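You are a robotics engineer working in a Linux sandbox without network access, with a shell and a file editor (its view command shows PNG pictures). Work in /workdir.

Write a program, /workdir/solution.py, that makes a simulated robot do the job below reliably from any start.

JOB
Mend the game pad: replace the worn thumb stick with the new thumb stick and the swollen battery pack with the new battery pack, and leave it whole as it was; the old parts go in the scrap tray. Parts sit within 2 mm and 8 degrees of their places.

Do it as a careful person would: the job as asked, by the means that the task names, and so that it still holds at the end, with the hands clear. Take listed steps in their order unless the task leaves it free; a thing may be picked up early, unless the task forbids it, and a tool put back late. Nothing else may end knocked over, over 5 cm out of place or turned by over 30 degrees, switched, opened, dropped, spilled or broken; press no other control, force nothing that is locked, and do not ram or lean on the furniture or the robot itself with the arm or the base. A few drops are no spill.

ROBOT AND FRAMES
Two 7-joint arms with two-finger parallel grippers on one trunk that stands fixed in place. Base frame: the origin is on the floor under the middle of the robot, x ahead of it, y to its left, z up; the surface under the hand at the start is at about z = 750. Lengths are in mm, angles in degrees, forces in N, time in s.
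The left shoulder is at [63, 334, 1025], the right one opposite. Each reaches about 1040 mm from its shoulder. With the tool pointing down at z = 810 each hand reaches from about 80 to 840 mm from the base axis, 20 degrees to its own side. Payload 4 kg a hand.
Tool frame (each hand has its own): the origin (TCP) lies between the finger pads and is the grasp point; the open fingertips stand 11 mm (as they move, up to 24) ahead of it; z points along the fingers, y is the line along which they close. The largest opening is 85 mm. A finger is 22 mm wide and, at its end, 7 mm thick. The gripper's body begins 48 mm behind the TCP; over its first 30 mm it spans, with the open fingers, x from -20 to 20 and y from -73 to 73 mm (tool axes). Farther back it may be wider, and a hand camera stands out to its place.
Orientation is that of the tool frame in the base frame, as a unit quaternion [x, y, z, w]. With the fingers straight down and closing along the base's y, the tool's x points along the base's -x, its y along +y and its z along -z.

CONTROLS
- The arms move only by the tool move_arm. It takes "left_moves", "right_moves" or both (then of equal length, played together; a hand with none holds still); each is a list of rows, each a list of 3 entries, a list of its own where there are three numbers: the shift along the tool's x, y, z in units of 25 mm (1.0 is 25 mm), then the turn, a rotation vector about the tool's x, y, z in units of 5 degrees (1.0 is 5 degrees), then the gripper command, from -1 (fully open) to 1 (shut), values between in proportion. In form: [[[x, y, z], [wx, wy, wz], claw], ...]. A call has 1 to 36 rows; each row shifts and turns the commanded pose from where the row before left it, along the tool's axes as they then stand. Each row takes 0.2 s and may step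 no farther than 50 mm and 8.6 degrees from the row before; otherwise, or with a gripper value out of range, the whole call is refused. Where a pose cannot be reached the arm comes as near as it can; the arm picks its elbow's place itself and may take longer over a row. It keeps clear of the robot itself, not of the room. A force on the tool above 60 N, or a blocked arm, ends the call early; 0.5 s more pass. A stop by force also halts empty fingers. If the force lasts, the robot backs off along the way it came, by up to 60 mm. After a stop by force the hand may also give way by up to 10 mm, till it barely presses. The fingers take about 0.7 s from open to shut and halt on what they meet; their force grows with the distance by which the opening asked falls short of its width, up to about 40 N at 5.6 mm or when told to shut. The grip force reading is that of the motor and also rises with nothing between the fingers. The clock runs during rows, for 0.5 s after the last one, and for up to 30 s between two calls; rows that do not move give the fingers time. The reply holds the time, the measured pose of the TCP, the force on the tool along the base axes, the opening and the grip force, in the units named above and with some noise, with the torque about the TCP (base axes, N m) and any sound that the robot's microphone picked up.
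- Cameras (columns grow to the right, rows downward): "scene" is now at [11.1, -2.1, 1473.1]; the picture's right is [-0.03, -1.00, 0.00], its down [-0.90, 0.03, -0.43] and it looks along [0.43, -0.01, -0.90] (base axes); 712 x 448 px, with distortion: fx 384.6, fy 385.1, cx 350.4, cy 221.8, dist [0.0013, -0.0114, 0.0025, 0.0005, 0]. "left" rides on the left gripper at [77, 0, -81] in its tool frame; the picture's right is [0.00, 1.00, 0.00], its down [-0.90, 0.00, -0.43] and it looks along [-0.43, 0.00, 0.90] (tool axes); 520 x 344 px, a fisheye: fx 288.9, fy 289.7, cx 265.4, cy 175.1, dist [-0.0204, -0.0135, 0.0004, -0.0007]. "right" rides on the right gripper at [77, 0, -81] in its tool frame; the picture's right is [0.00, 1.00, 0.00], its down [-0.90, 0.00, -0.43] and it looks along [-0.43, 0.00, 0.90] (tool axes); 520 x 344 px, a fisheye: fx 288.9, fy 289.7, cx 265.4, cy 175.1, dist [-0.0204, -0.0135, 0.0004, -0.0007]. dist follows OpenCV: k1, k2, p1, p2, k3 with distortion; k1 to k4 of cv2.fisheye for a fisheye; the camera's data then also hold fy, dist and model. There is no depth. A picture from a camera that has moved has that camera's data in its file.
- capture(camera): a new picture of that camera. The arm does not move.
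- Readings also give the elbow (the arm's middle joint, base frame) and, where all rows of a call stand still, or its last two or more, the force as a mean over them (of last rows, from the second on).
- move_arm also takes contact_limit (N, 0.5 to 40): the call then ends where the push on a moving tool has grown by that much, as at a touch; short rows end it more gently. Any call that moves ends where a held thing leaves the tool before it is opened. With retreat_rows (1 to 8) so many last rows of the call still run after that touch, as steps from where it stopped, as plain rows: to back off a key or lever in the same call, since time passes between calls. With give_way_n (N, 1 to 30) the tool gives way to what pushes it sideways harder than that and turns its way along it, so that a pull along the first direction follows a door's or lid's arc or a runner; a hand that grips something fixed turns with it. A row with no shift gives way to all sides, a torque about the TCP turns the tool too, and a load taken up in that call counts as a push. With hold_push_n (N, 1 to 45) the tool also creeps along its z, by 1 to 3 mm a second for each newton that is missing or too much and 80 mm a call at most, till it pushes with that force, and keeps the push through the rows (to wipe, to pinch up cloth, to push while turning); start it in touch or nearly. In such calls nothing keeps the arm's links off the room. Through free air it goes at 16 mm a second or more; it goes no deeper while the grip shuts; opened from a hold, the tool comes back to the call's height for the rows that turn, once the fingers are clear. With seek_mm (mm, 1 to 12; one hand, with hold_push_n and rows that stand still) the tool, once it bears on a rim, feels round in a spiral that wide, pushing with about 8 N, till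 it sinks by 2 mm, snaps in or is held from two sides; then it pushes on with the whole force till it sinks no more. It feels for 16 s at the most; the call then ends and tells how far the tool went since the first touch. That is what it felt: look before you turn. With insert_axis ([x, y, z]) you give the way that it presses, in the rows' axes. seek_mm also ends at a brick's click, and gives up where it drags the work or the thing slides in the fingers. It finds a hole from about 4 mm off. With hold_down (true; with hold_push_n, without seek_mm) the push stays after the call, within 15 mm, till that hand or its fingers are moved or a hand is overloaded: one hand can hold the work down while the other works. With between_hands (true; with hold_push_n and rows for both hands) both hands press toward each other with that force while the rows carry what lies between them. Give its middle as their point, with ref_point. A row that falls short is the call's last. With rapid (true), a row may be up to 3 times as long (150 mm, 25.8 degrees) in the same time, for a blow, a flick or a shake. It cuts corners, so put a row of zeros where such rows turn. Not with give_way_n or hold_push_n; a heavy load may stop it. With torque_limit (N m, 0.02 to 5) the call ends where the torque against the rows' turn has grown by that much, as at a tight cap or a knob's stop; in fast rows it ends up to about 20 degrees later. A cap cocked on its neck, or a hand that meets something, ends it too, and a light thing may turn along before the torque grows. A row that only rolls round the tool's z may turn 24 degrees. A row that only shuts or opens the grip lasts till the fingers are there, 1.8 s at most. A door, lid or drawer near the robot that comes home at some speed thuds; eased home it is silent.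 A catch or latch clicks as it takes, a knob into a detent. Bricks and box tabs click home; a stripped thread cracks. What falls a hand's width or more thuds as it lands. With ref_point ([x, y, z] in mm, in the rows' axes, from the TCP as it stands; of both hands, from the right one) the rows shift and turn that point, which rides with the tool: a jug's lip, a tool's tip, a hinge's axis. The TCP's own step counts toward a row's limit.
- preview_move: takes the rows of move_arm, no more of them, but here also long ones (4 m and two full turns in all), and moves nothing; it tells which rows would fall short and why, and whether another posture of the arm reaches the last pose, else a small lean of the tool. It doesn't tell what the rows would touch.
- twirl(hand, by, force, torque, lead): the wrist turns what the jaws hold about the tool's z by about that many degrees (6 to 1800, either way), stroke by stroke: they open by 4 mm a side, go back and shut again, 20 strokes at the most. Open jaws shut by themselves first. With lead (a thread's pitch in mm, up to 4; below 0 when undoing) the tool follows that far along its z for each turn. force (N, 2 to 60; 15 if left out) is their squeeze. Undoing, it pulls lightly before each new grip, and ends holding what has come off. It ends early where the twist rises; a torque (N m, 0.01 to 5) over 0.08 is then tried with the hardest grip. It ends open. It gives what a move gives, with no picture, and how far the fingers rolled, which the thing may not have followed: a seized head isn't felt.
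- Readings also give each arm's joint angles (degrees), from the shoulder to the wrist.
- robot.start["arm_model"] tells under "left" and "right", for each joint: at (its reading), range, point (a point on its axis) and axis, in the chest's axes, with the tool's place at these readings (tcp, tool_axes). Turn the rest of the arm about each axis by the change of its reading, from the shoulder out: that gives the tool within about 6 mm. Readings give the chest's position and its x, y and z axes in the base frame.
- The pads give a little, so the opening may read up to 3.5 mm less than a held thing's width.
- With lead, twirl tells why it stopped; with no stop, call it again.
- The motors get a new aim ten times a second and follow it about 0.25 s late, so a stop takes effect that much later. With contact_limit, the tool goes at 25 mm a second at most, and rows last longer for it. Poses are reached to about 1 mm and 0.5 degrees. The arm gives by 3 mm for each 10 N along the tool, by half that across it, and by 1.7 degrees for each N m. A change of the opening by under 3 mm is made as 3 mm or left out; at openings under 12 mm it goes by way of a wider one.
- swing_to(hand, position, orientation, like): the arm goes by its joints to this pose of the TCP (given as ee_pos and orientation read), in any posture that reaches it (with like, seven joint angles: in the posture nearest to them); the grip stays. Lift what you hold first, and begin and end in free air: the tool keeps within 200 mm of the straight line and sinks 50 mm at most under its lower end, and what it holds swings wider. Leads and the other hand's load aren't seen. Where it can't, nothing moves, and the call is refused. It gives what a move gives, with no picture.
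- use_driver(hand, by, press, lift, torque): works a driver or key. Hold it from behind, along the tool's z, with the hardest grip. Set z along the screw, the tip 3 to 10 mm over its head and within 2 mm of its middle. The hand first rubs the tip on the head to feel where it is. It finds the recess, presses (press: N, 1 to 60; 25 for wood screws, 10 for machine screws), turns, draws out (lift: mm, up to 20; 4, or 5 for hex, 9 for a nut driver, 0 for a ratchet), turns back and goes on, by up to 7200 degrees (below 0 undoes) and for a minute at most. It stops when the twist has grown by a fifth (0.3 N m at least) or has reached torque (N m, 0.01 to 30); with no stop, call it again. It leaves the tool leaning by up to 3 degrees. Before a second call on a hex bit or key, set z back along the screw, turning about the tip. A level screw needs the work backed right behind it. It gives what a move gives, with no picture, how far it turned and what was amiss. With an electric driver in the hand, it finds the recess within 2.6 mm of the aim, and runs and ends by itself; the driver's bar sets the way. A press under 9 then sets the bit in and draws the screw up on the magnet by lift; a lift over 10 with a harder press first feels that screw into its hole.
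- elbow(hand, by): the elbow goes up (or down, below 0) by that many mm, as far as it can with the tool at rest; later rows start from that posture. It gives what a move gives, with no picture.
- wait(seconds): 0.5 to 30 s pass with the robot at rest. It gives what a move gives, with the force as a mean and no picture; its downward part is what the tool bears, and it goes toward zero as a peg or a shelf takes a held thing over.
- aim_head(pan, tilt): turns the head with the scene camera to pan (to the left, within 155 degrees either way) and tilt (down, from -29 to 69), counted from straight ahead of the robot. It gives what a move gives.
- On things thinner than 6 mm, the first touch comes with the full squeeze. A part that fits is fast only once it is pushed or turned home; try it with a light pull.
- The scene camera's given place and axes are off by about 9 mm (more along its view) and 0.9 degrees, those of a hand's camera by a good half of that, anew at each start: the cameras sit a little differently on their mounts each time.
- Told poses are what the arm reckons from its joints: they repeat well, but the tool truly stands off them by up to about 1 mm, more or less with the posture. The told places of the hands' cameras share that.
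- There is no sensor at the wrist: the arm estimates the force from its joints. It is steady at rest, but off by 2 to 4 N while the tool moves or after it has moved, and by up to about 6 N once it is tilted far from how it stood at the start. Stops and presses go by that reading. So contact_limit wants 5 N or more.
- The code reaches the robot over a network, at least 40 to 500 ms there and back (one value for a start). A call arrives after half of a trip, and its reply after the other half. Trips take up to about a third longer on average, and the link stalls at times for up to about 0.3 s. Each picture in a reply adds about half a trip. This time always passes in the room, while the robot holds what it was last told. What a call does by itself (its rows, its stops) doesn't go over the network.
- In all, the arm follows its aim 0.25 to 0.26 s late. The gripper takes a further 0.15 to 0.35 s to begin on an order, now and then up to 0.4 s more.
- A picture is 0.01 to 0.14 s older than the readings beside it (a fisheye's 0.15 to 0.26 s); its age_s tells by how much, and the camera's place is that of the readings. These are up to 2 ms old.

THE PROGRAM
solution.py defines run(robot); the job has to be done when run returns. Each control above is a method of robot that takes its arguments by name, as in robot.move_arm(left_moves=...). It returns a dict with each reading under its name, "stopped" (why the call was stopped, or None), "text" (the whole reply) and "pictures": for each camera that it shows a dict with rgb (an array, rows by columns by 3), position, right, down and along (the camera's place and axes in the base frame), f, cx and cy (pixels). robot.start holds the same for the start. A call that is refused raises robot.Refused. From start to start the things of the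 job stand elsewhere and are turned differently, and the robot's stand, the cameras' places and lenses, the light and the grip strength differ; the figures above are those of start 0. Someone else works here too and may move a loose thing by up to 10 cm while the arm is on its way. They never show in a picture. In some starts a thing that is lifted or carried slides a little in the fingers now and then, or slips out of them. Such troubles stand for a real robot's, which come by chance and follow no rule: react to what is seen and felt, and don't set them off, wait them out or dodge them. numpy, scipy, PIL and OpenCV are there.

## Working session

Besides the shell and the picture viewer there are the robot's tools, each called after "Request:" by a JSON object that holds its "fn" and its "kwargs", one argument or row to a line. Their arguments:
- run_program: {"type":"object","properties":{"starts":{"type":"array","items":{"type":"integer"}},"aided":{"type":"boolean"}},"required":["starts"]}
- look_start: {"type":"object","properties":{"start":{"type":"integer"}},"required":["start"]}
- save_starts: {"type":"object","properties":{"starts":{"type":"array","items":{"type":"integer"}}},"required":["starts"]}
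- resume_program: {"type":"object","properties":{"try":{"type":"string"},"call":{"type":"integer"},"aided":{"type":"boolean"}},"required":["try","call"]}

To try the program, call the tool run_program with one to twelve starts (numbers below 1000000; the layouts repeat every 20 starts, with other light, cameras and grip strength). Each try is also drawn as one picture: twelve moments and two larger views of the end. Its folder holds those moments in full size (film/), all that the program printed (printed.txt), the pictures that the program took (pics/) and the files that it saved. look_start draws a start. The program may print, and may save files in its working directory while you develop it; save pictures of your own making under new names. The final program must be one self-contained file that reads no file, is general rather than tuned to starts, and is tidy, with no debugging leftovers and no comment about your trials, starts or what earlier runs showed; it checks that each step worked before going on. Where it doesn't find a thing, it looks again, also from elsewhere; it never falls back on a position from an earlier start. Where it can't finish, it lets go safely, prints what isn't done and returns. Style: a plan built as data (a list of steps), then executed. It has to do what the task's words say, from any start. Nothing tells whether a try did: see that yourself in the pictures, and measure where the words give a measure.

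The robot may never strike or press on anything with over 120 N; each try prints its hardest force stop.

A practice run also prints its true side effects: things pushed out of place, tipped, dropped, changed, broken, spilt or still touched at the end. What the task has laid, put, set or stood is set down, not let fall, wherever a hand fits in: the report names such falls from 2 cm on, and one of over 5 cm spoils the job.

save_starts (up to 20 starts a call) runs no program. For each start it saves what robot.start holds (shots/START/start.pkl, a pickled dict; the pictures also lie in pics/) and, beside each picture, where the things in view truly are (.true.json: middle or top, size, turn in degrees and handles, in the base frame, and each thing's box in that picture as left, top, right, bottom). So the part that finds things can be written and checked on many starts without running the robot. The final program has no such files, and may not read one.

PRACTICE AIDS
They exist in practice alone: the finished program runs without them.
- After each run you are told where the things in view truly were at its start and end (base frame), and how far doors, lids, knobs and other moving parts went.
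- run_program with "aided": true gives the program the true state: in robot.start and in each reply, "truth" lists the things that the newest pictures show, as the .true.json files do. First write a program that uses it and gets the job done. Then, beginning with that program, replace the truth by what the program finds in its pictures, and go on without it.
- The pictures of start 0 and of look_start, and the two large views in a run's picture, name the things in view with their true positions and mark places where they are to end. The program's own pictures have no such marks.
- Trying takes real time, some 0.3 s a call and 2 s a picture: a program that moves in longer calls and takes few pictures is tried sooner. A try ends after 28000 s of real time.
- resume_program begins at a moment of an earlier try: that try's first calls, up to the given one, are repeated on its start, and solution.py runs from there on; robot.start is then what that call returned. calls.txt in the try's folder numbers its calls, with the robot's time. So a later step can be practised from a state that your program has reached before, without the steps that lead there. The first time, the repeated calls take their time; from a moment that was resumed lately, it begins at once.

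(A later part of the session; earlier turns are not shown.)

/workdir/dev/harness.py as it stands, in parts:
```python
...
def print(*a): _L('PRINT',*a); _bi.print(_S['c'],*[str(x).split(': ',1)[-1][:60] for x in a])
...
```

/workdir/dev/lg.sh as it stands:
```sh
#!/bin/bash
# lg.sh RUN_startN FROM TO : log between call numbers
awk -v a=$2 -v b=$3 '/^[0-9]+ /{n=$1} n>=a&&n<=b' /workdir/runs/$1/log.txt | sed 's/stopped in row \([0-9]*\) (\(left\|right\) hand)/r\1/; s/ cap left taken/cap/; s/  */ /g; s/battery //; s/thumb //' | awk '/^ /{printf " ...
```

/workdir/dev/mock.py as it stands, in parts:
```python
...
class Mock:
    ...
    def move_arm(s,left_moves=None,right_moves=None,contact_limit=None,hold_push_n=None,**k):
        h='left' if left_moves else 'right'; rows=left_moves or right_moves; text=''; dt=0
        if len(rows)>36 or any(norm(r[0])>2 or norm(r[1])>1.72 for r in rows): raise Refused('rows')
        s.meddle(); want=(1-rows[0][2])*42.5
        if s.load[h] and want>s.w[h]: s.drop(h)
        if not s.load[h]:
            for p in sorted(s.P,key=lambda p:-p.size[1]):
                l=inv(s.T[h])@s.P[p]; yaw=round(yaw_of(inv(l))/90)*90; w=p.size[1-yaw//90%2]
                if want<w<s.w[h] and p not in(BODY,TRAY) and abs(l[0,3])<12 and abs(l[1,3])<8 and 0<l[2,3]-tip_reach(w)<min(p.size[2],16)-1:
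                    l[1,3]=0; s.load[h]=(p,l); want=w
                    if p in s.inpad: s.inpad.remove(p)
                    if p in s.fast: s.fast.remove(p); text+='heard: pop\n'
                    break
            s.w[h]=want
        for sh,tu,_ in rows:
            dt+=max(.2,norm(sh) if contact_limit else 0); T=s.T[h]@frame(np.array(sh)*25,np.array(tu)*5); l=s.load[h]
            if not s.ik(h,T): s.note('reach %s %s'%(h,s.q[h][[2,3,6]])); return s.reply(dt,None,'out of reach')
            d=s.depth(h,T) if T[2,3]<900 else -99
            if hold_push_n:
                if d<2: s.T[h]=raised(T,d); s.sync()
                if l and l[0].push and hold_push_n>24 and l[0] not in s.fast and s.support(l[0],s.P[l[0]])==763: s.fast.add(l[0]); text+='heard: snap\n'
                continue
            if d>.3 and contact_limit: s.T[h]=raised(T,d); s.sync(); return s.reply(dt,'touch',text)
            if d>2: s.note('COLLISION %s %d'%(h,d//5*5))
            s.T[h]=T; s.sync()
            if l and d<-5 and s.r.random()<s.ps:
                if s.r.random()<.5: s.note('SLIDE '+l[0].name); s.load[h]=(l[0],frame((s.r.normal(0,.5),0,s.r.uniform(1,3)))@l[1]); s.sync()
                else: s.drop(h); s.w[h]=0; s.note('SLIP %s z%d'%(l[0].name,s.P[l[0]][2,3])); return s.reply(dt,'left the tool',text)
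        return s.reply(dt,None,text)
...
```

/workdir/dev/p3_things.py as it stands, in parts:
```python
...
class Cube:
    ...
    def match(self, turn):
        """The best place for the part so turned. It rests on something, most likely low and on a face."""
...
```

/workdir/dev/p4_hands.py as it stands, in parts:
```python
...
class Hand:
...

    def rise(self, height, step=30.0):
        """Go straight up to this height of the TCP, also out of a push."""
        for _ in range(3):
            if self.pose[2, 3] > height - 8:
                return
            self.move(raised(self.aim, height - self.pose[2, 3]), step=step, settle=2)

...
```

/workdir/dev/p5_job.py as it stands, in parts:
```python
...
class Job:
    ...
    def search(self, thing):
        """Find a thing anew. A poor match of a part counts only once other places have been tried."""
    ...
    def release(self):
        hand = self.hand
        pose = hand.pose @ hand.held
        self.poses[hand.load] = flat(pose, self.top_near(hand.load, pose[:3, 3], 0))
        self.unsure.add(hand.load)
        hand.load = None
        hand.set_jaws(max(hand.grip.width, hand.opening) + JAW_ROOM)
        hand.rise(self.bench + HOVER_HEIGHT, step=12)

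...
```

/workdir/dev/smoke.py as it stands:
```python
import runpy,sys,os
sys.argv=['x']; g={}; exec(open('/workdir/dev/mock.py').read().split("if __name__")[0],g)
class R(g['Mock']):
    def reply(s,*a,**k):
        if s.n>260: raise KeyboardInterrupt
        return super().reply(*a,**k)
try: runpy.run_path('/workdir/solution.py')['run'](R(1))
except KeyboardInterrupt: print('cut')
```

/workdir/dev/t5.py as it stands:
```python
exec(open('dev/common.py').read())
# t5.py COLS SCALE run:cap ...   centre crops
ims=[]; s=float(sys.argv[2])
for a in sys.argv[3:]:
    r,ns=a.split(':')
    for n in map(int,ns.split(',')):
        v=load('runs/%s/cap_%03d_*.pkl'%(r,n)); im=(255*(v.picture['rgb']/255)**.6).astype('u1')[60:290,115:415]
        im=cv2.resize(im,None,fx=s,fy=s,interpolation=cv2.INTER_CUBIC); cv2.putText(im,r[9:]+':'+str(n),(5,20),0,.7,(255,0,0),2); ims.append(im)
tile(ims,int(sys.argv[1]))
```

```bash
cd /workdir && dev/lg.sh 020_start3 136 142 250; grep -o "^[0-9]* \|body [^;]*" runs/020_start3/log.txt | tr '\n' ' ' | sed 's/\([0-9]*  \)*\([0-9]*\)  body/\n\2 body/g' | cut -c1-40 | tr '\n' ';' | cut -c1-900; sed -n 139,141p runs/020_start3/calls.txt | cut -c1-400
```

```text
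136 l move 4 t354 P 509.4 -78.2 798.5 F -0.2 -2.5 -1.9 w 22.1 j -14 67 50  | TRUE nstick 510 -78 784 y-12 t0
137 l move 6 cont=7 t357 P 509.6 -78.0 792.3 F 0.0 -0.8 -0.7 w 22.1 j -14 67 50 r6: TOUCH | TRUE body 500 -118 759 y-103 t0; nstick 510 -78 778 y-12 t0; spack 498 -130 767 y-103 t0
138 l move 8 hold=30 t359 P 509.5 -78.0 790.7 F -3.8 2.6 31.8 w 22.1 j -14 69 50 heard: snap | TRUE body 501 -118 759 y-103 t0; nstick 510 -78 776 y-12 t1
139 l move 3 t361 P 509.7 -78.5 790.3 F 1.0 -1.3 -2.1 w 34.0 j -14 69 50  | TRUE body 502 -118 759 y-103 t0; nstick 511 -78 777 y-12 t0; spack 499 -130 767 y-103 t0
140 l move 9 t364 P 506.1 -74.7 842.1 F 0.3 -0.6 -1.5 w 34.0 j -15 66 51  | TRUE body 498 -115 759 y-102 t0; nstick 506 -75 777 y-11 t0; spack 495 -127 767 y-102 t0
141 l move 4 t365 P 505.7 -75.1 865.5 F 0.9 -1.9 -1.0 w 34.0 j -16 65 51 
> view_pad
142 l move 6 t368 P 499.0 -122.2 864.4 F -1.0 -1.1 0.5 w 85.1 j -15 56 49 
; body 505 -119 759 y-102 t0 ; body (504.7 -119.4 750.0 y-102.1 t0.0) ; body (506.1 -116.5 750.0 y-101.6 t0.0) ; body (503.5 -120.0 750.0 y-101.7 t0.0) ; body (503.3 -120.3 750.0 y-101.9 t0.0) ; body (503.8 -121.4 750.0 y-101.5 t0.0) ; body (507.6 -117.6 750.0 y-101.7 t0.0) ; body (507.9 -117.7 750.0 y-101.7 t0.0) ; body 505 -118 759 y-102 t0 ; body 504 -118 759 y-102 t0 ; body 503 -118 759 y-102 t0 ; body 503 -117 759 y-102 t0 ; body 502 -117 759 y-102 t0 ; body 500 -116 759 y-102 t0 ; body 500 -118 759 y-103 t0 ; body 501 -118 759 y-103 t0 ; body 502 -118 759 y-103 t0 ; body 498 -115 759 y-102 t0 ; body 498 -115 759 y-101 t0 ; body 498 -115 759 y-102 t0 ; body 497 -115 759 y-102 t0 ; body 498 -115 759 y-102 t0 ; body 492 -111 759 y-102 t0 ; body 492 -112 759 y-102 t0 ; body 488 -107 759 y-102 t0 ; body 488 -108 759 y-102 t0 254    255  ;
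139 361.6 s move_arm
140 364.1 s move_arm
141 365.7 s move_arm
```

```bash
cd /workdir && cat > dev/t11.py <<'EOF'
import glob,re,sys,numpy as np
for d in sorted(glob.glob('runs/%s_start*'%sys.argv[1])):
    L=[l for l in open(d+'/log.txt') if re.match(r'\d+ +l move',l)]; o=[]
    P=lambda l:np.array(re.search(r' P (\S+) (\S+) (\S+) F (\S+) (\S+) (\S+)',l).groups(),float)
    T=lambda l:int(re.search(r' t(\d+) ',l)[1])
    for i,l in enumerate(L):
        if 'hold=' in l and i+2<len(L): a,b,c=P(l),P(L[i+1]),P(L[i+2]); o.append('%s: %ds F%d dz%.1f z%d lat%.1f'%(l.split()[0],T(l)-T(L[i-1]),a[5],b[2]-a[2],c[2],np.hypot(*(c-a)[:2])))
    print(d[5:],' | '.join(o))
EOF
python3 dev/t11.py 020; python3 dev/t11.py 017 | head -8
```

```text
020_start0 158: 2s F31 dz0.1 z851 lat3.0 | 254: 2s F30 dz0.7 z848 lat3.7 | 262: 3s F38 dz48.7 z865 lat4.5 | 305: 2s F30 dz0.2 z849 lat3.9
020_start1 148: 3s F30 dz-0.2 z848 lat2.8 | 241: 2s F30 dz1.0 z846 lat4.2 | 249: 3s F37 dz47.3 z864 lat4.5 | 268: 3s F30 dz0.5 z848 lat2.8
020_start19 151: 2s F30 dz0.1 z850 lat3.9 | 237: 2s F30 dz0.4 z850 lat2.8 | 245: 3s F37 dz51.0 z864 lat4.0 | 266: 2s F30 dz0.1 z850 lat4.0
020_start2 
020_start3 138: 2s F31 dz-0.4 z842 lat4.7 | 227: 3s F31 dz-0.5 z840 lat5.7 | 235: 2s F38 dz38.3 z864 lat6.2 | 254: 2s F29 dz0.2 z842 lat5.3
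020_start4 158: 2s F31 dz0.0 z850 lat3.3
020_start5 168: 2s F31 dz0.0 z849 lat3.2 | 273: 2s F30 dz-0.3 z849 lat3.4 | 281: 3s F38 dz47.0 z864 lat5.0 | 302: 2s F31 dz0.2 z849 lat4.2
020_start9 134: 2s F31 dz0.1 z849 lat3.1 | 233: 2s F30 dz1.3 z850 lat3.3 | 241: 2s F37 dz47.4 z865 lat3.4 | 260: 3s F31 dz0.1 z849 lat3.6
017_start12 133: 3s F29 dz0.1 z847 lat3.3 | 187: 2s F29 dz-0.7 z849 lat4.0 | 195: 2s F37 dz47.0 z865 lat4.9 | 214: 3s F30 dz0.1 z848 lat3.7
017_start14 112: 2s F31 dz0.2 z849 lat3.3 | 168: 2s F31 dz1.0 z847 lat3.8 | 216: 3s F30 dz0.1 z849 lat3.5 | 236: 2s F31 dz0.2 z848 lat4.6
017_start17 111: 2s F30 dz0.1 z850 lat3.2 | 165: 2s F29 dz-0.4 z850 lat4.3 | 173: 3s F36 dz50.1 z864 lat4.0 | 192: 2s F31 dz0.2 z851 lat2.8
017_start4 114: 2s F32 dz0.1 z849 lat3.7 | 289: 2s F31 dz1.3 z848 lat3.6 | 297: 2s F37 dz49.0 z865 lat4.3 | 316: 2s F30 dz0.1 z848 lat3.7
017_start5 
017_start6 114: 2s F31 dz0.1 z849 lat4.0 | 195: 2s F29 dz0.2 z848 lat4.3 | 217: 2s F30 dz0.2 z849 lat3.8
017_start7 112: 2s F30 dz0.1 z850 lat3.1 | 166: 2s F30 dz0.8 z848 lat3.9 | 174: 2s F36 dz49.5 z864 lat3.8 | 193: 2s F30 dz0.2 z849 lat3.9
017_start8 113: 2s F30 dz0.2 z850 lat3.5 | 167: 2s F30 dz1.0 z848 lat3.8 | 175: 2s F37 dz48.0 z864 lat3.8 | 194: 3s F31 dz0.1 z850 lat3.6
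```

```bash
cd /workdir && sed -i 's/hand.rise(self.bench + HOVER_HEIGHT, step=12)/hand.rise(self.bench + HOVER_HEIGHT)/' dev/p5_job.py && sed -i 's/def rise(self, height, step=30.0)/def rise(self, height, step=27.0)/' dev/p4_hands.py && cat > dev/dropsC.py <<'EOF'
DROPS={2:[('ns',1,1,65),('np',1,.6,65)],4:[('sp',1,.15,0),('cb',1,.3,65)],10:[('co',1,.1,0),('cb',2,.6,0)],11:[('so',1,.1,0),('sb',2,.5,0)],
13:[('so',1,.45,0),('sb',2,.8,0)],6:[('ns',2,.45,0),('np',2,.2,0)],7:[('ns',2,.7,30),('np',2,.3,0),('cb',2,1,0)],8:[('ns',1,.8,65),('sp',1,.6,0),('sb',2,1,0)]}
EOF
dev/build.sh && python3 dev/smoke.py && dev/mockall.sh 0 7 && cat dev/dropsC.py >> solution.py
```

```text
190 The game pad is mended.
0 OK t474 calls 202 pics 40 real 14 
1 OK t464 calls 190 pics 40 real 16 
2 OK t439 calls 188 pics 40 real 13 
3 OK t444 calls 186 pics 40 real 14 
4 OK t455 calls 196 pics 44 real 28 
5 OK t450 calls 194 pics 40 real 15 
6 OK t508 calls 211 pics 42 real 15 
7 OK t446 calls 192 pics 40 real 12 
```

Request:
{"fn": "run_program", "kwargs": {
  "starts": [2,4,6,7,8,10,11,13],
  "aided": true
}}

```text
start 2: the program ran to its end; ended at 662 s after 307 calls; force stops 0; side effects: none; picture: runs/022_start2/film.png
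truly, at the start (base frame, mm): game pad body middle [462.0, -4.0, 759.0], turned -122.0 degrees; battery pack middle [477.0, 153.0, 754.0], turned 171.0 degrees; thumb stick middle [388.0, 209.0, 763.0], turned -149.0 degrees; face shell middle [462.0, -4.0, 772.0], turned -122.0 degrees; worn thumb stick middle [484.0, 31.0, 777.0], turned -122.0 degrees; scrap tray top [350.0, -205.0, 754.0], turned -90.0 degrees; toothbrush middle [545.0, 310.0, 758.0], turned 94.0 degrees; heating plate plug middle [555.0, -180.0, 783.0], turned 90.0 degrees; spare battery middle [630.0, 305.0, 752.0], turned 85.0 degrees; heating plate middle [640.0, 100.0, 790.0], turned 90.0 degrees; scrap tray middle [350.0, -205.0, 764.0], turned -90.0 degrees; cleaning sponge middle [550.0, 450.0, 761.0]; spare battery middle [635.0, 430.0, 752.0], turned 94.0 degrees; heating plate cord middle [662.0, -115.0, 762.0]; small plastic cup middle [648.0, 500.0, 770.0], turned 90.0 degrees; alcohol pad tin middle [555.0, 545.0, 757.0], turned 90.0 degrees
truly, at the end (base frame, mm): game pad body middle [460.0, -7.0, 759.0], turned -122.0 degrees; thumb stick middle [482.0, 27.0, 777.0], turned 148.0 degrees; face shell middle [460.0, -7.0, 772.0], turned -122.0 degrees; worn thumb stick middle [376.0, -204.0, 767.0], turned -153.0 degrees; swollen battery pack middle [329.0, -207.0, 758.0], turned -131.0 degrees; scrap tray top [350.0, -205.0, 754.0], turned -90.0 degrees; cleaning sponge middle [550.0, 450.0, 761.0]; alcohol pad tin middle [555.0, 545.0, 757.0], turned 90.0 degrees; lid middle [638.0, 627.0, 860.0], turned -90.0 degrees; scrap tray middle [350.0, -205.0, 764.0], turned -90.0 degrees; toothbrush middle [545.0, 310.0, 758.0], turned 94.0 degrees; alcohol bottle middle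 [638.0, 627.0, 806.0], turned -90.0 degrees; big plastic cup middle [650.0, 561.0, 785.0], turned 90.0 degrees; small plastic cup middle [648.0, 500.0, 770.0], turned 90.0 degrees; spare battery middle [635.0, 430.0, 752.0], turned 94.0 degrees; lid middle [652.0, 686.0, 831.0], turned -90.0 degrees
110 the new thumb stick has slipped
172 the new battery pack has slipped
190 the fingers missed the new battery pack
206 the fingers missed the new battery pack
307 The game pad is mended.

start 4: the program ran to its end; ended at 1440 s after 569 calls; force stops 0; side effects: none; picture: runs/022_start4/film.png
truly, at the start (base frame, mm): game pad body middle [372.0, 19.0, 759.0], turned -45.0 degrees; battery pack middle [250.0, 172.0, 754.0], turned 74.0 degrees; thumb stick middle [438.0, 300.0, 763.0], turned -124.0 degrees; face shell middle [372.0, 19.0, 772.0], turned -45.0 degrees; worn thumb stick middle [342.0, 48.0, 777.0], turned -45.0 degrees; scrap tray top [300.0, -155.0, 754.0], turned -90.0 degrees; heating plate plug middle [505.0, -130.0, 783.0], turned 90.0 degrees; heating plate cord middle [612.0, -65.0, 762.0]; scrap tray middle [300.0, -155.0, 764.0], turned -90.0 degrees; heating plate middle [590.0, 150.0, 790.0], turned 90.0 degrees; toothbrush middle [495.0, 360.0, 758.0], turned 94.0 degrees; spare battery middle [580.0, 355.0, 752.0], turned 85.0 degrees; cleaning sponge middle [500.0, 500.0, 761.0]
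truly, at the end (base frame, mm): game pad body middle [371.0, 19.0, 759.0], turned -45.0 degrees; battery pack middle [380.0, 10.0, 767.0], turned -45.0 degrees; thumb stick middle [342.0, 48.0, 777.0], turned -45.0 degrees; battery clamp middle [241.0, 78.0, 756.0], turned 50.0 degrees; face shell middle [397.0, 139.0, 759.0], turned -52.0 degrees; worn thumb stick middle [326.0, -155.0, 767.0], turned -14.0 degrees; swollen battery pack middle [285.0, -148.0, 758.0], turned -58.0 degrees; scrap tray top [300.0, -154.0, 754.0], turned -90.0 degrees; scrap tray middle [300.0, -154.0, 764.0], turned -90.0 degrees; heating plate plug middle [505.0, -130.0, 783.0], turned 90.0 degrees; heating plate cord middle [612.0, -65.0, 762.0]; heating plate middle [590.0, 150.0, 790.0], turned 90.0 degrees
truly, parts that move: primary mouse button turns from 0 (shut) to 2 (open) degrees: -0 at the start, -0 to -0 on the way, -0 at the end
156 the face shell has slipped
253 the swollen battery pack has slipped
310 the battery clamp has slipped
359 the fingers missed the battery clamp
402 the fingers missed the battery clamp
437 the fingers missed the battery clamp
457 the fingers missed the battery clamp
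487 the fingers missed the battery clamp
523 the fingers missed the battery clamp
568 the fingers missed the battery clamp
569 Not done: put the battery clamp back; put the face shell back; take th

start 6: the program ran to its end; ended at 673 s after 277 calls; force stops 0; side effects: none; picture: runs/022_start6/film.png
truly, at the start (base frame, mm): game pad body middle [330.0, -57.0, 759.0], turned -63.0 degrees; battery pack middle [265.0, 212.0, 754.0], turned 63.0 degrees; thumb stick middle [263.0, 94.0, 763.0], turned 2.0 degrees; face shell middle [330.0, -57.0, 772.0], turned -63.0 degrees; worn thumb stick middle [312.0, -21.0, 777.0], turned -63.0 degrees; scrap tray top [300.0, -255.0, 754.0], turned -90.0 degrees; heating plate middle [590.0, 50.0, 790.0], turned 90.0 degrees; toothbrush middle [495.0, 260.0, 758.0], turned 94.0 degrees; spare battery middle [580.0, 255.0, 752.0], turned 85.0 degrees; heating plate plug middle [505.0, -230.0, 783.0], turned 90.0 degrees; cleaning sponge middle [500.0, 400.0, 761.0]; spare battery middle [585.0, 380.0, 752.0], turned 94.0 degrees; scrap tray middle [300.0, -255.0, 764.0], turned -90.0 degrees; heating plate cord middle [612.0, -165.0, 762.0]; small plastic cup middle [598.0, 450.0, 770.0], turned 90.0 degrees; job sheet middle [786.0, 260.0, 752.0], its own corners [[845.0, 195.0, 750.0], [865.0, 298.0, 752.0], [728.0, 326.0, 752.0], [707.0, 223.0, 752.0]], 100% lying open
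truly, at the end (base frame, mm): game pad body middle [329.0, -56.0, 759.0], turned -63.0 degrees; thumb stick middle [311.0, -19.0, 777.0], turned 117.0 degrees; face shell middle [329.0, -56.0, 772.0], turned -64.0 degrees; worn thumb stick middle [325.0, -256.0, 767.0], turned -18.0 degrees; swollen battery pack middle [276.0, -255.0, 758.0], turned -104.0 degrees; scrap tray top [300.0, -255.0, 754.0], turned -90.0 degrees; alcohol pad tin middle [505.0, 495.0, 757.0], turned 90.0 degrees; lid middle [588.0, 577.0, 860.0], turned -90.0 degrees; cleaning sponge middle [500.0, 400.0, 761.0]; scrap tray middle [300.0, -255.0, 764.0], turned -90.0 degrees; alcohol bottle middle [588.0, 577.0, 806.0], turned -90.0 degrees; lid middle [602.0, 636.0, 831.0], turned -90.0 degrees; big plastic cup middle [600.0, 511.0, 785.0], turned 90.0 degrees; small plastic cup middle [598.0, 450.0, 770.0], turned 90.0 degrees; flux bottle middle [602.0, 636.0, 791.0], turned -90.0 degrees; spare battery middle [585.0, 380.0, 752.0], turned 94.0 degrees
106 the fingers missed the new thumb stick
130 the new thumb stick has slipped
189 the new battery pack has slipped
277 The game pad is mended.

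start 7: the program ran to its end; ended at 1665 s after 755 calls; force stops 0; side effects: none; picture: runs/022_start7/film.png
truly, at the start (base frame, mm): game pad body middle [426.0, 81.0, 759.0], turned -45.0 degrees; battery pack middle [442.0, 214.0, 754.0], turned 5.0 degrees; thumb stick middle [349.0, 228.0, 763.0], turned 60.0 degrees; face shell middle [426.0, 81.0, 772.0], turned -45.0 degrees; worn thumb stick middle [397.0, 110.0, 777.0], turned -45.0 degrees; scrap tray top [350.0, -155.0, 754.0], turned -90.0 degrees; scrap tray middle [350.0, -155.0, 764.0], turned -90.0 degrees; heating plate plug middle [555.0, -130.0, 783.0], turned 90.0 degrees; toothbrush middle [545.0, 360.0, 758.0], turned 94.0 degrees; spare battery middle [630.0, 355.0, 752.0], turned 85.0 degrees; heating plate middle [640.0, 150.0, 790.0], turned 90.0 degrees; heating plate cord middle [662.0, -65.0, 762.0]; cleaning sponge middle [550.0, 500.0, 761.0]; spare battery middle [635.0, 480.0, 752.0], turned 94.0 degrees
truly, at the end (base frame, mm): game pad body middle [422.0, 84.0, 759.0], turned -48.0 degrees; battery pack middle [316.0, 516.0, 754.0], turned -31.0 degrees; thumb stick middle [395.0, 115.0, 777.0], turned -48.0 degrees; battery clamp middle [337.0, -22.0, 756.0], turned -45.0 degrees; face shell middle [398.0, 315.0, 759.0], turned 0.0 degrees; worn thumb stick middle [324.0, -154.0, 767.0], turned -8.0 degrees; swollen battery pack middle [373.0, -157.0, 758.0], turned -69.0 degrees; scrap tray top [350.0, -155.0, 754.0], turned -90.0 degrees; cleaning sponge middle [550.0, 500.0, 761.0]; toothbrush middle [545.0, 360.0, 758.0], turned 94.0 degrees; spare battery middle [635.0, 480.0, 752.0], turned 94.0 degrees; small plastic cup middle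 [648.0, 550.0, 770.0], turned 90.0 degrees; big plastic cup middle [650.0, 611.0, 785.0], turned 90.0 degrees; lid middle [638.0, 677.0, 860.0], turned -90.0 degrees; spare battery middle [630.0, 355.0, 752.0], turned 85.0 degrees; alcohol bottle middle [638.0, 677.0, 806.0], turned -90.0 degrees
113 the new thumb stick has slipped
153 the game pad body is not where it was
175 the game pad body is not where it was
234 the new battery pack has slipped
311 the new battery pack cannot be gripped squarely
391 the new battery pack cannot be gripped squarely
467 the new battery pack cannot be gripped squarely
539 the new battery pack cannot be gripped squarely
611 the new battery pack cannot be gripped squarely
683 the new battery pack cannot be gripped squarely
755 the new battery pack cannot be gripped squarely
755 Not done: fit the new battery pack; put the battery clamp back; put th

start 8: the program ran to its end; ended at 747 s after 349 calls; force stops 0; side effects: none; picture: runs/022_start8/film.png
truly, at the start (base frame, mm): game pad body middle [409.0, 32.0, 759.0], turned -58.0 degrees; battery pack middle [438.0, 214.0, 754.0], turned 13.0 degrees; thumb stick middle [241.0, 166.0, 763.0], turned 167.0 degrees; face shell middle [409.0, 32.0, 772.0], turned -58.0 degrees; worn thumb stick middle [387.0, 66.0, 777.0], turned -58.0 degrees; scrap tray top [300.0, -205.0, 754.0], turned -90.0 degrees; toothbrush middle [495.0, 310.0, 758.0], turned 94.0 degrees; heating plate plug middle [505.0, -180.0, 783.0], turned 90.0 degrees; spare battery middle [580.0, 305.0, 752.0], turned 85.0 degrees; heating plate middle [590.0, 100.0, 790.0], turned 90.0 degrees; heating plate cord middle [612.0, -115.0, 762.0]; cleaning sponge middle [500.0, 450.0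, 761.0]; scrap tray middle [300.0, -205.0, 764.0], turned -90.0 degrees; spare battery middle [585.0, 430.0, 752.0], turned 94.0 degrees; small plastic cup middle [598.0, 500.0, 770.0], turned 90.0 degrees; alcohol pad tin middle [505.0, 545.0, 757.0], turned 90.0 degrees
truly, at the end (base frame, mm): game pad body middle [402.0, 29.0, 759.0], turned -58.0 degrees; thumb stick middle [381.0, 64.0, 777.0], turned 32.0 degrees; face shell middle [402.0, 29.0, 772.0], turned -58.0 degrees; worn thumb stick middle [326.0, -206.0, 767.0], turned -16.0 degrees; swollen battery pack middle [274.0, -204.0, 758.0], turned -106.0 degrees; scrap tray top [300.0, -205.0, 754.0], turned -90.0 degrees; cleaning sponge middle [500.0, 450.0, 761.0]; alcohol pad tin middle [505.0, 545.0, 757.0], turned 90.0 degrees; lid middle [588.0, 627.0, 860.0], turned -90.0 degrees; alcohol bottle middle [588.0, 627.0, 806.0], turned -90.0 degrees; big plastic cup middle [600.0, 561.0, 785.0], turned 90.0 degrees; small plastic cup middle [598.0, 500.0, 770.0], turned 90.0 degrees; toothbrush middle [495.0, 310.0, 758.0], turned 94.0 degrees; spare battery middle [585.0, 430.0, 752.0], turned 94.0 degrees; lid middle [602.0, 686.0, 831.0], turned -90.0 degrees; scrap tray middle [300.0, -205.0, 764.0], turned -90.0 degrees
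110 the new thumb stick has slipped
153 the new thumb stick has slid in the fingers
192 the swollen battery pack has slipped
281 the fingers missed the face shell
303 the face shell has slipped
349 The game pad is mended.

start 10: the program ran to its end; ended at 1417 s after 502 calls; force stops 0; side effects: none; picture: runs/022_start10/film.png
truly, at the start (base frame, mm): game pad body middle [382.0, 30.0, 759.0], turned -48.0 degrees; battery pack middle [325.0, 155.0, 754.0], turned 7.0 degrees; thumb stick middle [354.0, 251.0, 763.0], turned 159.0 degrees; face shell middle [382.0, 30.0, 772.0], turned -48.0 degrees; worn thumb stick middle [354.0, 61.0, 777.0], turned -48.0 degrees; scrap tray top [350.0, -155.0, 754.0], turned -90.0 degrees; heating plate plug middle [555.0, -130.0, 783.0], turned 90.0 degrees; heating plate middle [640.0, 150.0, 790.0], turned 90.0 degrees; toothbrush middle [545.0, 360.0, 758.0], turned 94.0 degrees; heating plate cord middle [662.0, -65.0, 762.0]; spare battery middle [630.0, 355.0, 752.0], turned 85.0 degrees; scrap tray middle [350.0, -155.0, 764.0], turned -90.0 degrees; cleaning sponge middle [550.0, 500.0, 761.0]; spare battery middle [635.0, 480.0, 752.0], turned 94.0 degrees; small plastic cup middle [648.0, 550.0, 770.0], turned 90.0 degrees; job sheet middle [836.0, 360.0, 752.0], its own corners [[895.0, 295.0, 750.0], [916.0, 397.0, 752.0], [778.0, 425.0, 752.0], [757.0, 323.0, 752.0]], 100% lying open
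truly, at the end (base frame, mm): game pad body middle [377.0, 30.0, 759.0], turned -49.0 degrees; thumb stick middle [350.0, 61.0, 777.0], turned 131.0 degrees; face shell middle [377.0, 30.0, 772.0], turned -49.0 degrees; worn thumb stick middle [376.0, -156.0, 767.0], turned -9.0 degrees; swollen battery pack middle [328.0, -157.0, 758.0], turned -61.0 degrees; scrap tray top [350.0, -155.0, 754.0], turned -90.0 degrees; cleaning sponge middle [550.0, 500.0, 761.0]; alcohol pad tin middle [555.0, 595.0, 757.0], turned 90.0 degrees; toothbrush middle [545.0, 360.0, 758.0], turned 94.0 degrees; lid middle [638.0, 677.0, 860.0], turned -90.0 degrees; spare battery middle [635.0, 480.0, 752.0], turned 94.0 degrees; small plastic cup middle [648.0, 550.0, 770.0], turned 90.0 degrees; big plastic cup middle [650.0, 611.0, 785.0], turned 90.0 degrees; alcohol bottle middle [638.0, 677.0, 806.0], turned -90.0 degrees; scrap tray middle [350.0, -155.0, 764.0], turned -90.0 degrees; spare battery middle [630.0, 355.0, 752.0], turned 85.0 degrees
71 the battery clamp has slipped
90 the fingers missed the battery clamp
210 the battery clamp has slipped
297 the battery clamp cannot be gripped squarely
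369 the fingers missed the battery clamp
465 the face shell has slipped
502 The game pad is mended.

start 11: the program ran to its end; ended at 1076 s after 485 calls; force stops 0; side effects: none; picture: runs/022_start11/film.png
truly, at the start (base frame, mm): game pad body middle [438.0, 58.0, 759.0], turned -136.0 degrees; battery pack middle [497.0, 211.0, 754.0], turned -35.0 degrees; thumb stick middle [397.0, 269.0, 763.0], turned -10.0 degrees; face shell middle [438.0, 58.0, 772.0], turned -136.0 degrees; worn thumb stick middle [467.0, 86.0, 777.0], turned -136.0 degrees; scrap tray top [350.0, -155.0, 754.0], turned -90.0 degrees; toothbrush middle [545.0, 360.0, 758.0], turned 94.0 degrees; spare battery middle [630.0, 355.0, 752.0], turned 85.0 degrees; cleaning sponge middle [550.0, 500.0, 761.0]; spare battery middle [635.0, 480.0, 752.0], turned 94.0 degrees; heating plate plug middle [555.0, -130.0, 783.0], turned 90.0 degrees; heating plate middle [640.0, 150.0, 790.0], turned 90.0 degrees; small plastic cup middle [648.0, 550.0, 770.0], turned 90.0 degrees; scrap tray middle [350.0, -155.0, 764.0], turned -90.0 degrees; alcohol pad tin middle [555.0, 595.0, 757.0], turned 90.0 degrees; big plastic cup middle [650.0, 611.0, 785.0], turned 90.0 degrees
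truly, at the end (base frame, mm): game pad body middle [427.0, 55.0, 759.0], turned -137.0 degrees; battery pack middle [419.0, 47.0, 767.0], turned -137.0 degrees; thumb stick middle [457.0, 83.0, 777.0], turned 43.0 degrees; battery clamp middle [418.0, 47.0, 769.0], turned -137.0 degrees; face shell middle [383.0, 60.0, 770.0], turned -127.0 degrees; worn thumb stick middle [377.0, -155.0, 767.0], turned -166.0 degrees; swollen battery pack middle [329.0, -156.0, 758.0], turned -171.0 degrees; scrap tray top [350.0, -155.0, 754.0], turned -90.0 degrees; scrap tray middle [350.0, -155.0, 764.0], turned -90.0 degrees; heating plate plug middle [555.0, -130.0, 783.0], turned 90.0 degrees; heating plate middle [640.0, 150.0, 790.0], turned 90.0 degrees; heating plate cord middle [662.0, -65.0, 762.0]; toothbrush middle [545.0, 360.0, 758.0], turned 94.0 degrees; spare battery middle [630.0, 355.0, 752.0], turned 85.0 degrees
54 the face shell has slipped
204 the game pad body is not where it was
254 the face shell has slipped
270 the fingers missed the face shell
286 the fingers missed the face shell
320 the fingers missed the face shell
351 the fingers missed the face shell
400 the fingers missed the face shell
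443 the fingers missed the face shell
484 the fingers missed the face shell
485 Not done: put the face shell back; take the hands clear

start 13: the program ran to its end; ended at 795 s after 342 calls; force stops 0; side effects: none; picture: runs/022_start13/film.png
truly, at the start (base frame, mm): game pad body middle [421.0, -30.0, 759.0], turned -132.0 degrees; battery pack middle [501.0, 104.0, 754.0], turned 163.0 degrees; thumb stick middle [422.0, 162.0, 763.0], turned -30.0 degrees; face shell middle [421.0, -30.0, 772.0], turned -132.0 degrees; worn thumb stick middle [448.0, 0.0, 777.0], turned -132.0 degrees; scrap tray top [350.0, -205.0, 754.0], turned -90.0 degrees; heating plate middle [640.0, 100.0, 790.0], turned 90.0 degrees; toothbrush middle [545.0, 310.0, 758.0], turned 94.0 degrees; spare battery middle [630.0, 305.0, 752.0], turned 85.0 degrees; heating plate plug middle [555.0, -180.0, 783.0], turned 90.0 degrees; scrap tray middle [350.0, -205.0, 764.0], turned -90.0 degrees; cleaning sponge middle [550.0, 450.0, 761.0]; spare battery middle [635.0, 430.0, 752.0], turned 94.0 degrees; heating plate cord middle [662.0, -115.0, 762.0]; small plastic cup middle [648.0, 500.0, 770.0], turned 90.0 degrees; job sheet middle [836.0, 310.0, 752.0], its own corners [[894.0, 245.0, 750.0], [915.0, 348.0, 752.0], [778.0, 376.0, 752.0], [757.0, 273.0, 752.0]], 100% lying open
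truly, at the end (base frame, mm): game pad body middle [418.0, -37.0, 759.0], turned -131.0 degrees; thumb stick middle [445.0, -6.0, 777.0], turned -131.0 degrees; face shell middle [418.0, -37.0, 772.0], turned -131.0 degrees; worn thumb stick middle [377.0, -206.0, 767.0], turned -152.0 degrees; swollen battery pack middle [329.0, -206.0, 758.0], turned -126.0 degrees; scrap tray top [350.0, -205.0, 754.0], turned -90.0 degrees; cleaning sponge middle [550.0, 450.0, 761.0]; alcohol pad tin middle [555.0, 545.0, 757.0], turned 90.0 degrees; lid middle [638.0, 627.0, 860.0], turned -90.0 degrees; scrap tray middle [350.0, -205.0, 764.0], turned -90.0 degrees; toothbrush middle [545.0, 310.0, 758.0], turned 94.0 degrees; alcohol bottle middle [638.0, 627.0, 806.0], turned -90.0 degrees; big plastic cup middle [650.0, 561.0, 785.0], turned 90.0 degrees; small plastic cup middle [648.0, 500.0, 770.0], turned 90.0 degrees; spare battery middle [635.0, 430.0, 752.0], turned 94.0 degrees; lid middle [652.0, 686.0, 831.0], turned -90.0 degrees
46 the face shell has slipped
63 the fingers missed the face shell
78 the fingers missed the face shell
94 the fingers missed the face shell
108 the fingers missed the face shell
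124 the fingers missed the face shell
295 the face shell has slipped
342 The game pad is mended.
```

```bash
cd /workdir; cat > dev/lk.sh <<'EOF'
#!/bin/bash
# lk.sh RUN_startN FROM TO NAME: terse log about one part
python3 - "$@" <<'F'
import sys,re
d,a,b,nm=sys.argv[1:5]; n=0; o=[]; last=None
for l in open('/workdir/runs/%s/log.txt'%d):
    m=re.match(r'(\d+) ',l); n=int(m[1]) if m else n
    if not int(a)<=n<=int(b): continue
    l=' '.join(l.split()); t=None
    if l.startswith('TRUE'):
        m=re.search(nm+' ([^;]*)',l); last=m and '%d T(%s)'%(n,m[1]) or last; continue
    if l.startswith('examine'): t='%d ex '%n+re.sub(r'(T\d+) .*',r'\1',l.split('] ',1)[-1]).replace('. ',' ')
    elif l.startswith(('held','grip')): t=l.split(')')[-1] and 'G'+l.split(')')[-1]
    elif l.startswith('PRINT'): t='!'+l.split(': ')[-1][-40:]+'\n'
    elif l.startswith('DROP'): t=l
    elif l.startswith('spot') and 'tray' not in l: t='%d '%n+re.sub(r'spot [a-z ]*','spot ',l)
    elif l.startswith('fit') and float(l.split()[-2])<.7: t='%d %s %s'%(n,l[4:9],' '.join(l.split()[-2:]))
    elif 'TOUCH' in l or 'left the' in l or 'force' in l: t='%d stop z%s'%(n,re.search(r' P \S+ \S+ (\d+)',l)[1])
    if t: o+=[last]*bool(last)+[t]; last=None
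print(' | '.join(o))
F
EOF
chmod +x dev/lk.sh; dev/lk.sh 022_start7 113 200 nstick; dev/lk.sh 022_start7 234 311 npack; dev/lk.sh 022_start2 172 245 npack; echo; dev/lk.sh 022_start4 25 175 shell
```

```text
!the new thumb stick has slipped
 | 124 ex 0.26 [405 127 778.] T11 | 130 ex 0.22 [404 126 766.] T177 | 134 T(406 127 795 y-49 t17) | G 22.0 90.0 13.0 0.0 0.0 | 137 T(338 188 797 y-47 t5) | 138 stop z776 | 139 T(338 187 763 y-47 t0) | 141 spot (337.8 188.3 750.1 y42.9 t0.0) ['0.90', '0.90'] | 143 spot (337.7 188.3 750.1 y42.5 t0.0) ['0.89', '0.89'] | 148 T(338 187 779 y-47 t0) | G 22.0 90.0 0.0 0.0 0.0 | 152 T(395 115 786 y-48 t0) | 153 track 0.65 345 | 153 spot False ['0.61'] | !the game pad body is not where it was
 | 157 T(323 179 797 y-48 t0) | 158 stop z777 | 158 T(323 180 763 y-48 t0) | 161 spot (323.3 181.1 750.1 y42.5 t0.0) ['0.97', '0.97'] | 163 spot (421.5 86.6 750.1 y-47.9 t0.0) ['0.96', '0.95'] | 165 spot (323.3 180.9 750.1 y42.0 t0.0) ['0.89', '0.89'] | 170 T(324 180 778 y-47 t0) | G 22.0 90.0 0.0 0.0 0.0 | 174 T(395 114 787 y-48 t0) | 175 track 0.68 333 | 175 spot False ['0.61'] | !the game pad body is not where it was
 | 179 T(323 180 797 y-48 t0) | 180 stop z777 | 181 T(323 180 763 y-48 t0) | 183 spot (323.3 181.1 750.1 y42.1 t0.0) ['0.90', '0.90'] | 185 spot (421.4 86.5 750.1 y-47.9 t0.0) ['0.99', '0.98'] | 187 spot (322.9 181.1 750.1 y42.4 t0.0) ['0.88', '0.88'] | 192 T(324 181 779 y-47 t0) | G 22.0 90.0 0.0 0.0 0.0 | 196 T(395 115 787 y-48 t0) | 197 track 0.69 344 | 198 T(395 115 785 y-48 t0) | 199 stop z792
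!the new battery pack has slipped
 | 245 ex 0.77 [475 154 754.] T178 | 249 T(476 153 769 y-48 t180) | G 28.0 180.0 180.0 0.0 0.0 | 252 T(418 407 803 y-48 t122) | 253 stop z783 | 254 T(421 404 754 y-49 t180) | 263 ex 0.80 [421 405 754.] T179 | 269 T(422 405 770 y-49 t180) | G 28.0 180.0 180.0 0.0 0.0 | 272 T(339 500 803 y-48 t122) | 273 stop z783 | 274 T(337 502 754 y-49 t180) | 283 ex 0.80 [337 503 754.] T180 | 287 T(338 502 769 y-49 t180) | G 28.0 180.0 180.0 0.0 0.0 | 290 T(339 500 803 y-49 t122) | 291 stop z783 | 292 T(333 507 754 y-49 t180) | 301 ex 0.80 [332 508 754.] T180 | 305 T(333 507 769 y-49 t180) | G 28.0 180.0 180.0 0.0 0.0 | 308 T(333 506 802 y-48 t122) | 309 stop z783 | 310 T(327 514 754 y-49 t180) | ! battery pack cannot be gripped squarely

!the new battery pack has slipped
 | 183 ex 0.65 [439 67 754.] T0 | 187 spot (440.2 67.9 750.1 y-94.0 t0.0) ['1.00', '1.00'] | 189 stop z787 | 190 stop z786 | !the fingers missed the new battery pack
 | 199 ex 0.65 [439 68 754.] T0 | 203 spot (439.3 68.3 750.1 y-93.5 t0.0) ['0.78', '0.78'] | 205 stop z786 | 206 stop z786 | !the fingers missed the new battery pack
 | 217 ex 0.59 [439 68 754.] T0 | 219 spot (438.8 67.9 750.1 y-94.3 t0.0) ['1.00', '1.00'] | 223 T(439 67 768 y-95 t0) | G 44.0 90.0 30.0 7.0 -2.0 | 226 T(443 187 785 y-79 t0) | 227 stop z779 | 227 T(443 186 755 y-79 t0) | 237 ex 0.76 [443 187 754.] T0 | 241 spot (443.4 186.4 750.1 y-79.5 t0.0) ['1.00', '1.00']

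29 ex -0.09 [310 68 767.] T33 | 35 ex -0.46 [378 76 762.] T115 | 41 ex -0.47 [521 124 761.] T90 | 49 ex -0.45 [402 53 762.] T115 | 55 ex -0.42 [519 182 761.] T90 | 61 ex -0.40 [514 103 761.] T112 | 69 ex -0.33 [361 -32 761.] T92 | 75 ex -0.41 [361 -33 760.] T95 | 83 ex -0.51 [441 276 761.] T90 | 93 ex -0.47 [375 78 761.] T95 | 99 ex -0.16 [311 68 767.] T31 | 105 ex -0.12 [433 -30 767.] T39 | 114 ex -0.25 [185 149 761.] T112 | 120 ex -0.49 [263 169 761.] T93 | 126 ex -0.46 [329 317 761.] T90 | 134 ex 0.49 [438 300 763.] T0 | 144 stop z785 | 149 T(372 19 787 y-45 t0) | G 58.0 0.0 0.0 0.0 0.0 | 156 stop z806 | 156 T(397 139 759 y-52 t0) | !the face shell has slipped
 | 169 ex 0.58 [397 139 757.] T0
```

```bash
cd /workdir && dev/lk.sh 022_start13 46 150 shell; dev/lk.sh 022_start11 198 206 xx; dev/lk.sh 022_start11 254 352 shell; dev/lk.sh 022_start8 272 282 shell; dev/lk.sh 022_start8 110 154 nstick; python3 dev/t5.py 4 1 022_start7:153 022_start11:204,265 022_start13:57,104 022_start8:153 022_start2:187 022_start11:281
```

```text
!the face shell has slipped
 | 57 ex 0.43 [386 8 762.] T6 | 63 T(384 8 767 y-134 t17) | !the fingers missed the face shell
 | 73 ex 0.40 [384 8 762.] T4 | 77 stop z784 | 78 stop z784 | 78 T(385 8 767 y-134 t17) | !the fingers missed the face shell
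 | 87 ex 0.39 [384 10 762.] T0 | 94 T(386 5 767 y-135 t17) | !the fingers missed the face shell
 | 103 ex 0.38 [385 5 762.] T4 | 107 stop z782 | 107 T(386 5 767 y-134 t17) | 108 stop z782 | !the fingers missed the face shell
 | 109 T(386 4 767 y-134 t17) | 119 ex 0.35 [386 5 762.] T2 | 123 stop z791 | 123 T(386 5 767 y-134 t17) | 124 stop z791 | !the fingers missed the face shell
 | 135 ex 0.33 [385 5 762.] T2 | 139 T(387 5 781 y-134 t17) | G 58.0 180.0 0.0 0.0 0.0 | 141 T(338 51 790 y-134 t5) | 142 stop z776 | 143 T(339 51 759 y-134 t0) | 145 spot (339.0 50.9 750.1 y-134.4 t0.0) ['0.96', '0.96']
G 35.6 0.0 0.0 0.0 0.0 | 204 track 0.64 256 | 204 spot False ['0.64'] | !the game pad body is not where it was

!the face shell has slipped
 | 265 ex 0.31 [389 57 759.] T0 | 267 spot False [] | 269 stop z779 | !the fingers missed the face shell
 | 279 ex 0.28 [389 57 759.] T1 | 283 spot False [] | 285 stop z778 | !the fingers missed the face shell
 | 295 ex 0.24 [388 56 767.] T2 | 304 ex -0.46 [ 334 -174 757.] T0 | 315 ex -0.45 [498 406 757.] T0 | 319 stop z787 | !the fingers missed the face shell
 | 321 T(391 58 770 y-123 t25) | 329 ex 0.24 [389 57 762.] T1 | 337 ex -0.43 [ 266 -160 757.] T0 | 345 ex -0.42 [390 347 757.] T0 | 351 T(388 59 770 y-126 t25) | !the fingers missed the face shell

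277 spot (277.0 -44.2 750.0 y-57.8 t0.0) ['0.97', '0.97'] | 281 T(321 27 759 y-56 t0) | !the fingers missed the face shell

!the new thumb stick has slipped
 | 121 ex 0.60 [310 86 761.] T89 | 127 T(310 86 776 y39 t90) | G 22.0 270.0 75.0 5.5 3.0 | 130 T(345 167 800 y10 t17) | 131 stop z772 | 132 T(344 173 763 y10 t0) | 141 ex 0.59 [344 172 763.] T0 | 143 spot (343.9 171.8 750.0 y-169.2 t0.0) ['0.92', '0.92'] | 148 T(344 173 779 y11 t0) | G 22.0 270.0 0.0 0.0 0.0 | 153 T(385 67 781 y31 t2) | 153 follo 0.28 75 | ! new thumb stick has slid in the fingers
Traceback (most recent call last):
  File "/workdir/dev/t5.py", line 7, in <module>
    v=load('runs/%s/cap_%03d_*.pkl'%(r,n)); im=(255*(v.picture['rgb']/255)**.6).astype('u1')[60:290,115:415]
  File "<string>", line 6, in load
IndexError: list index out of range
```

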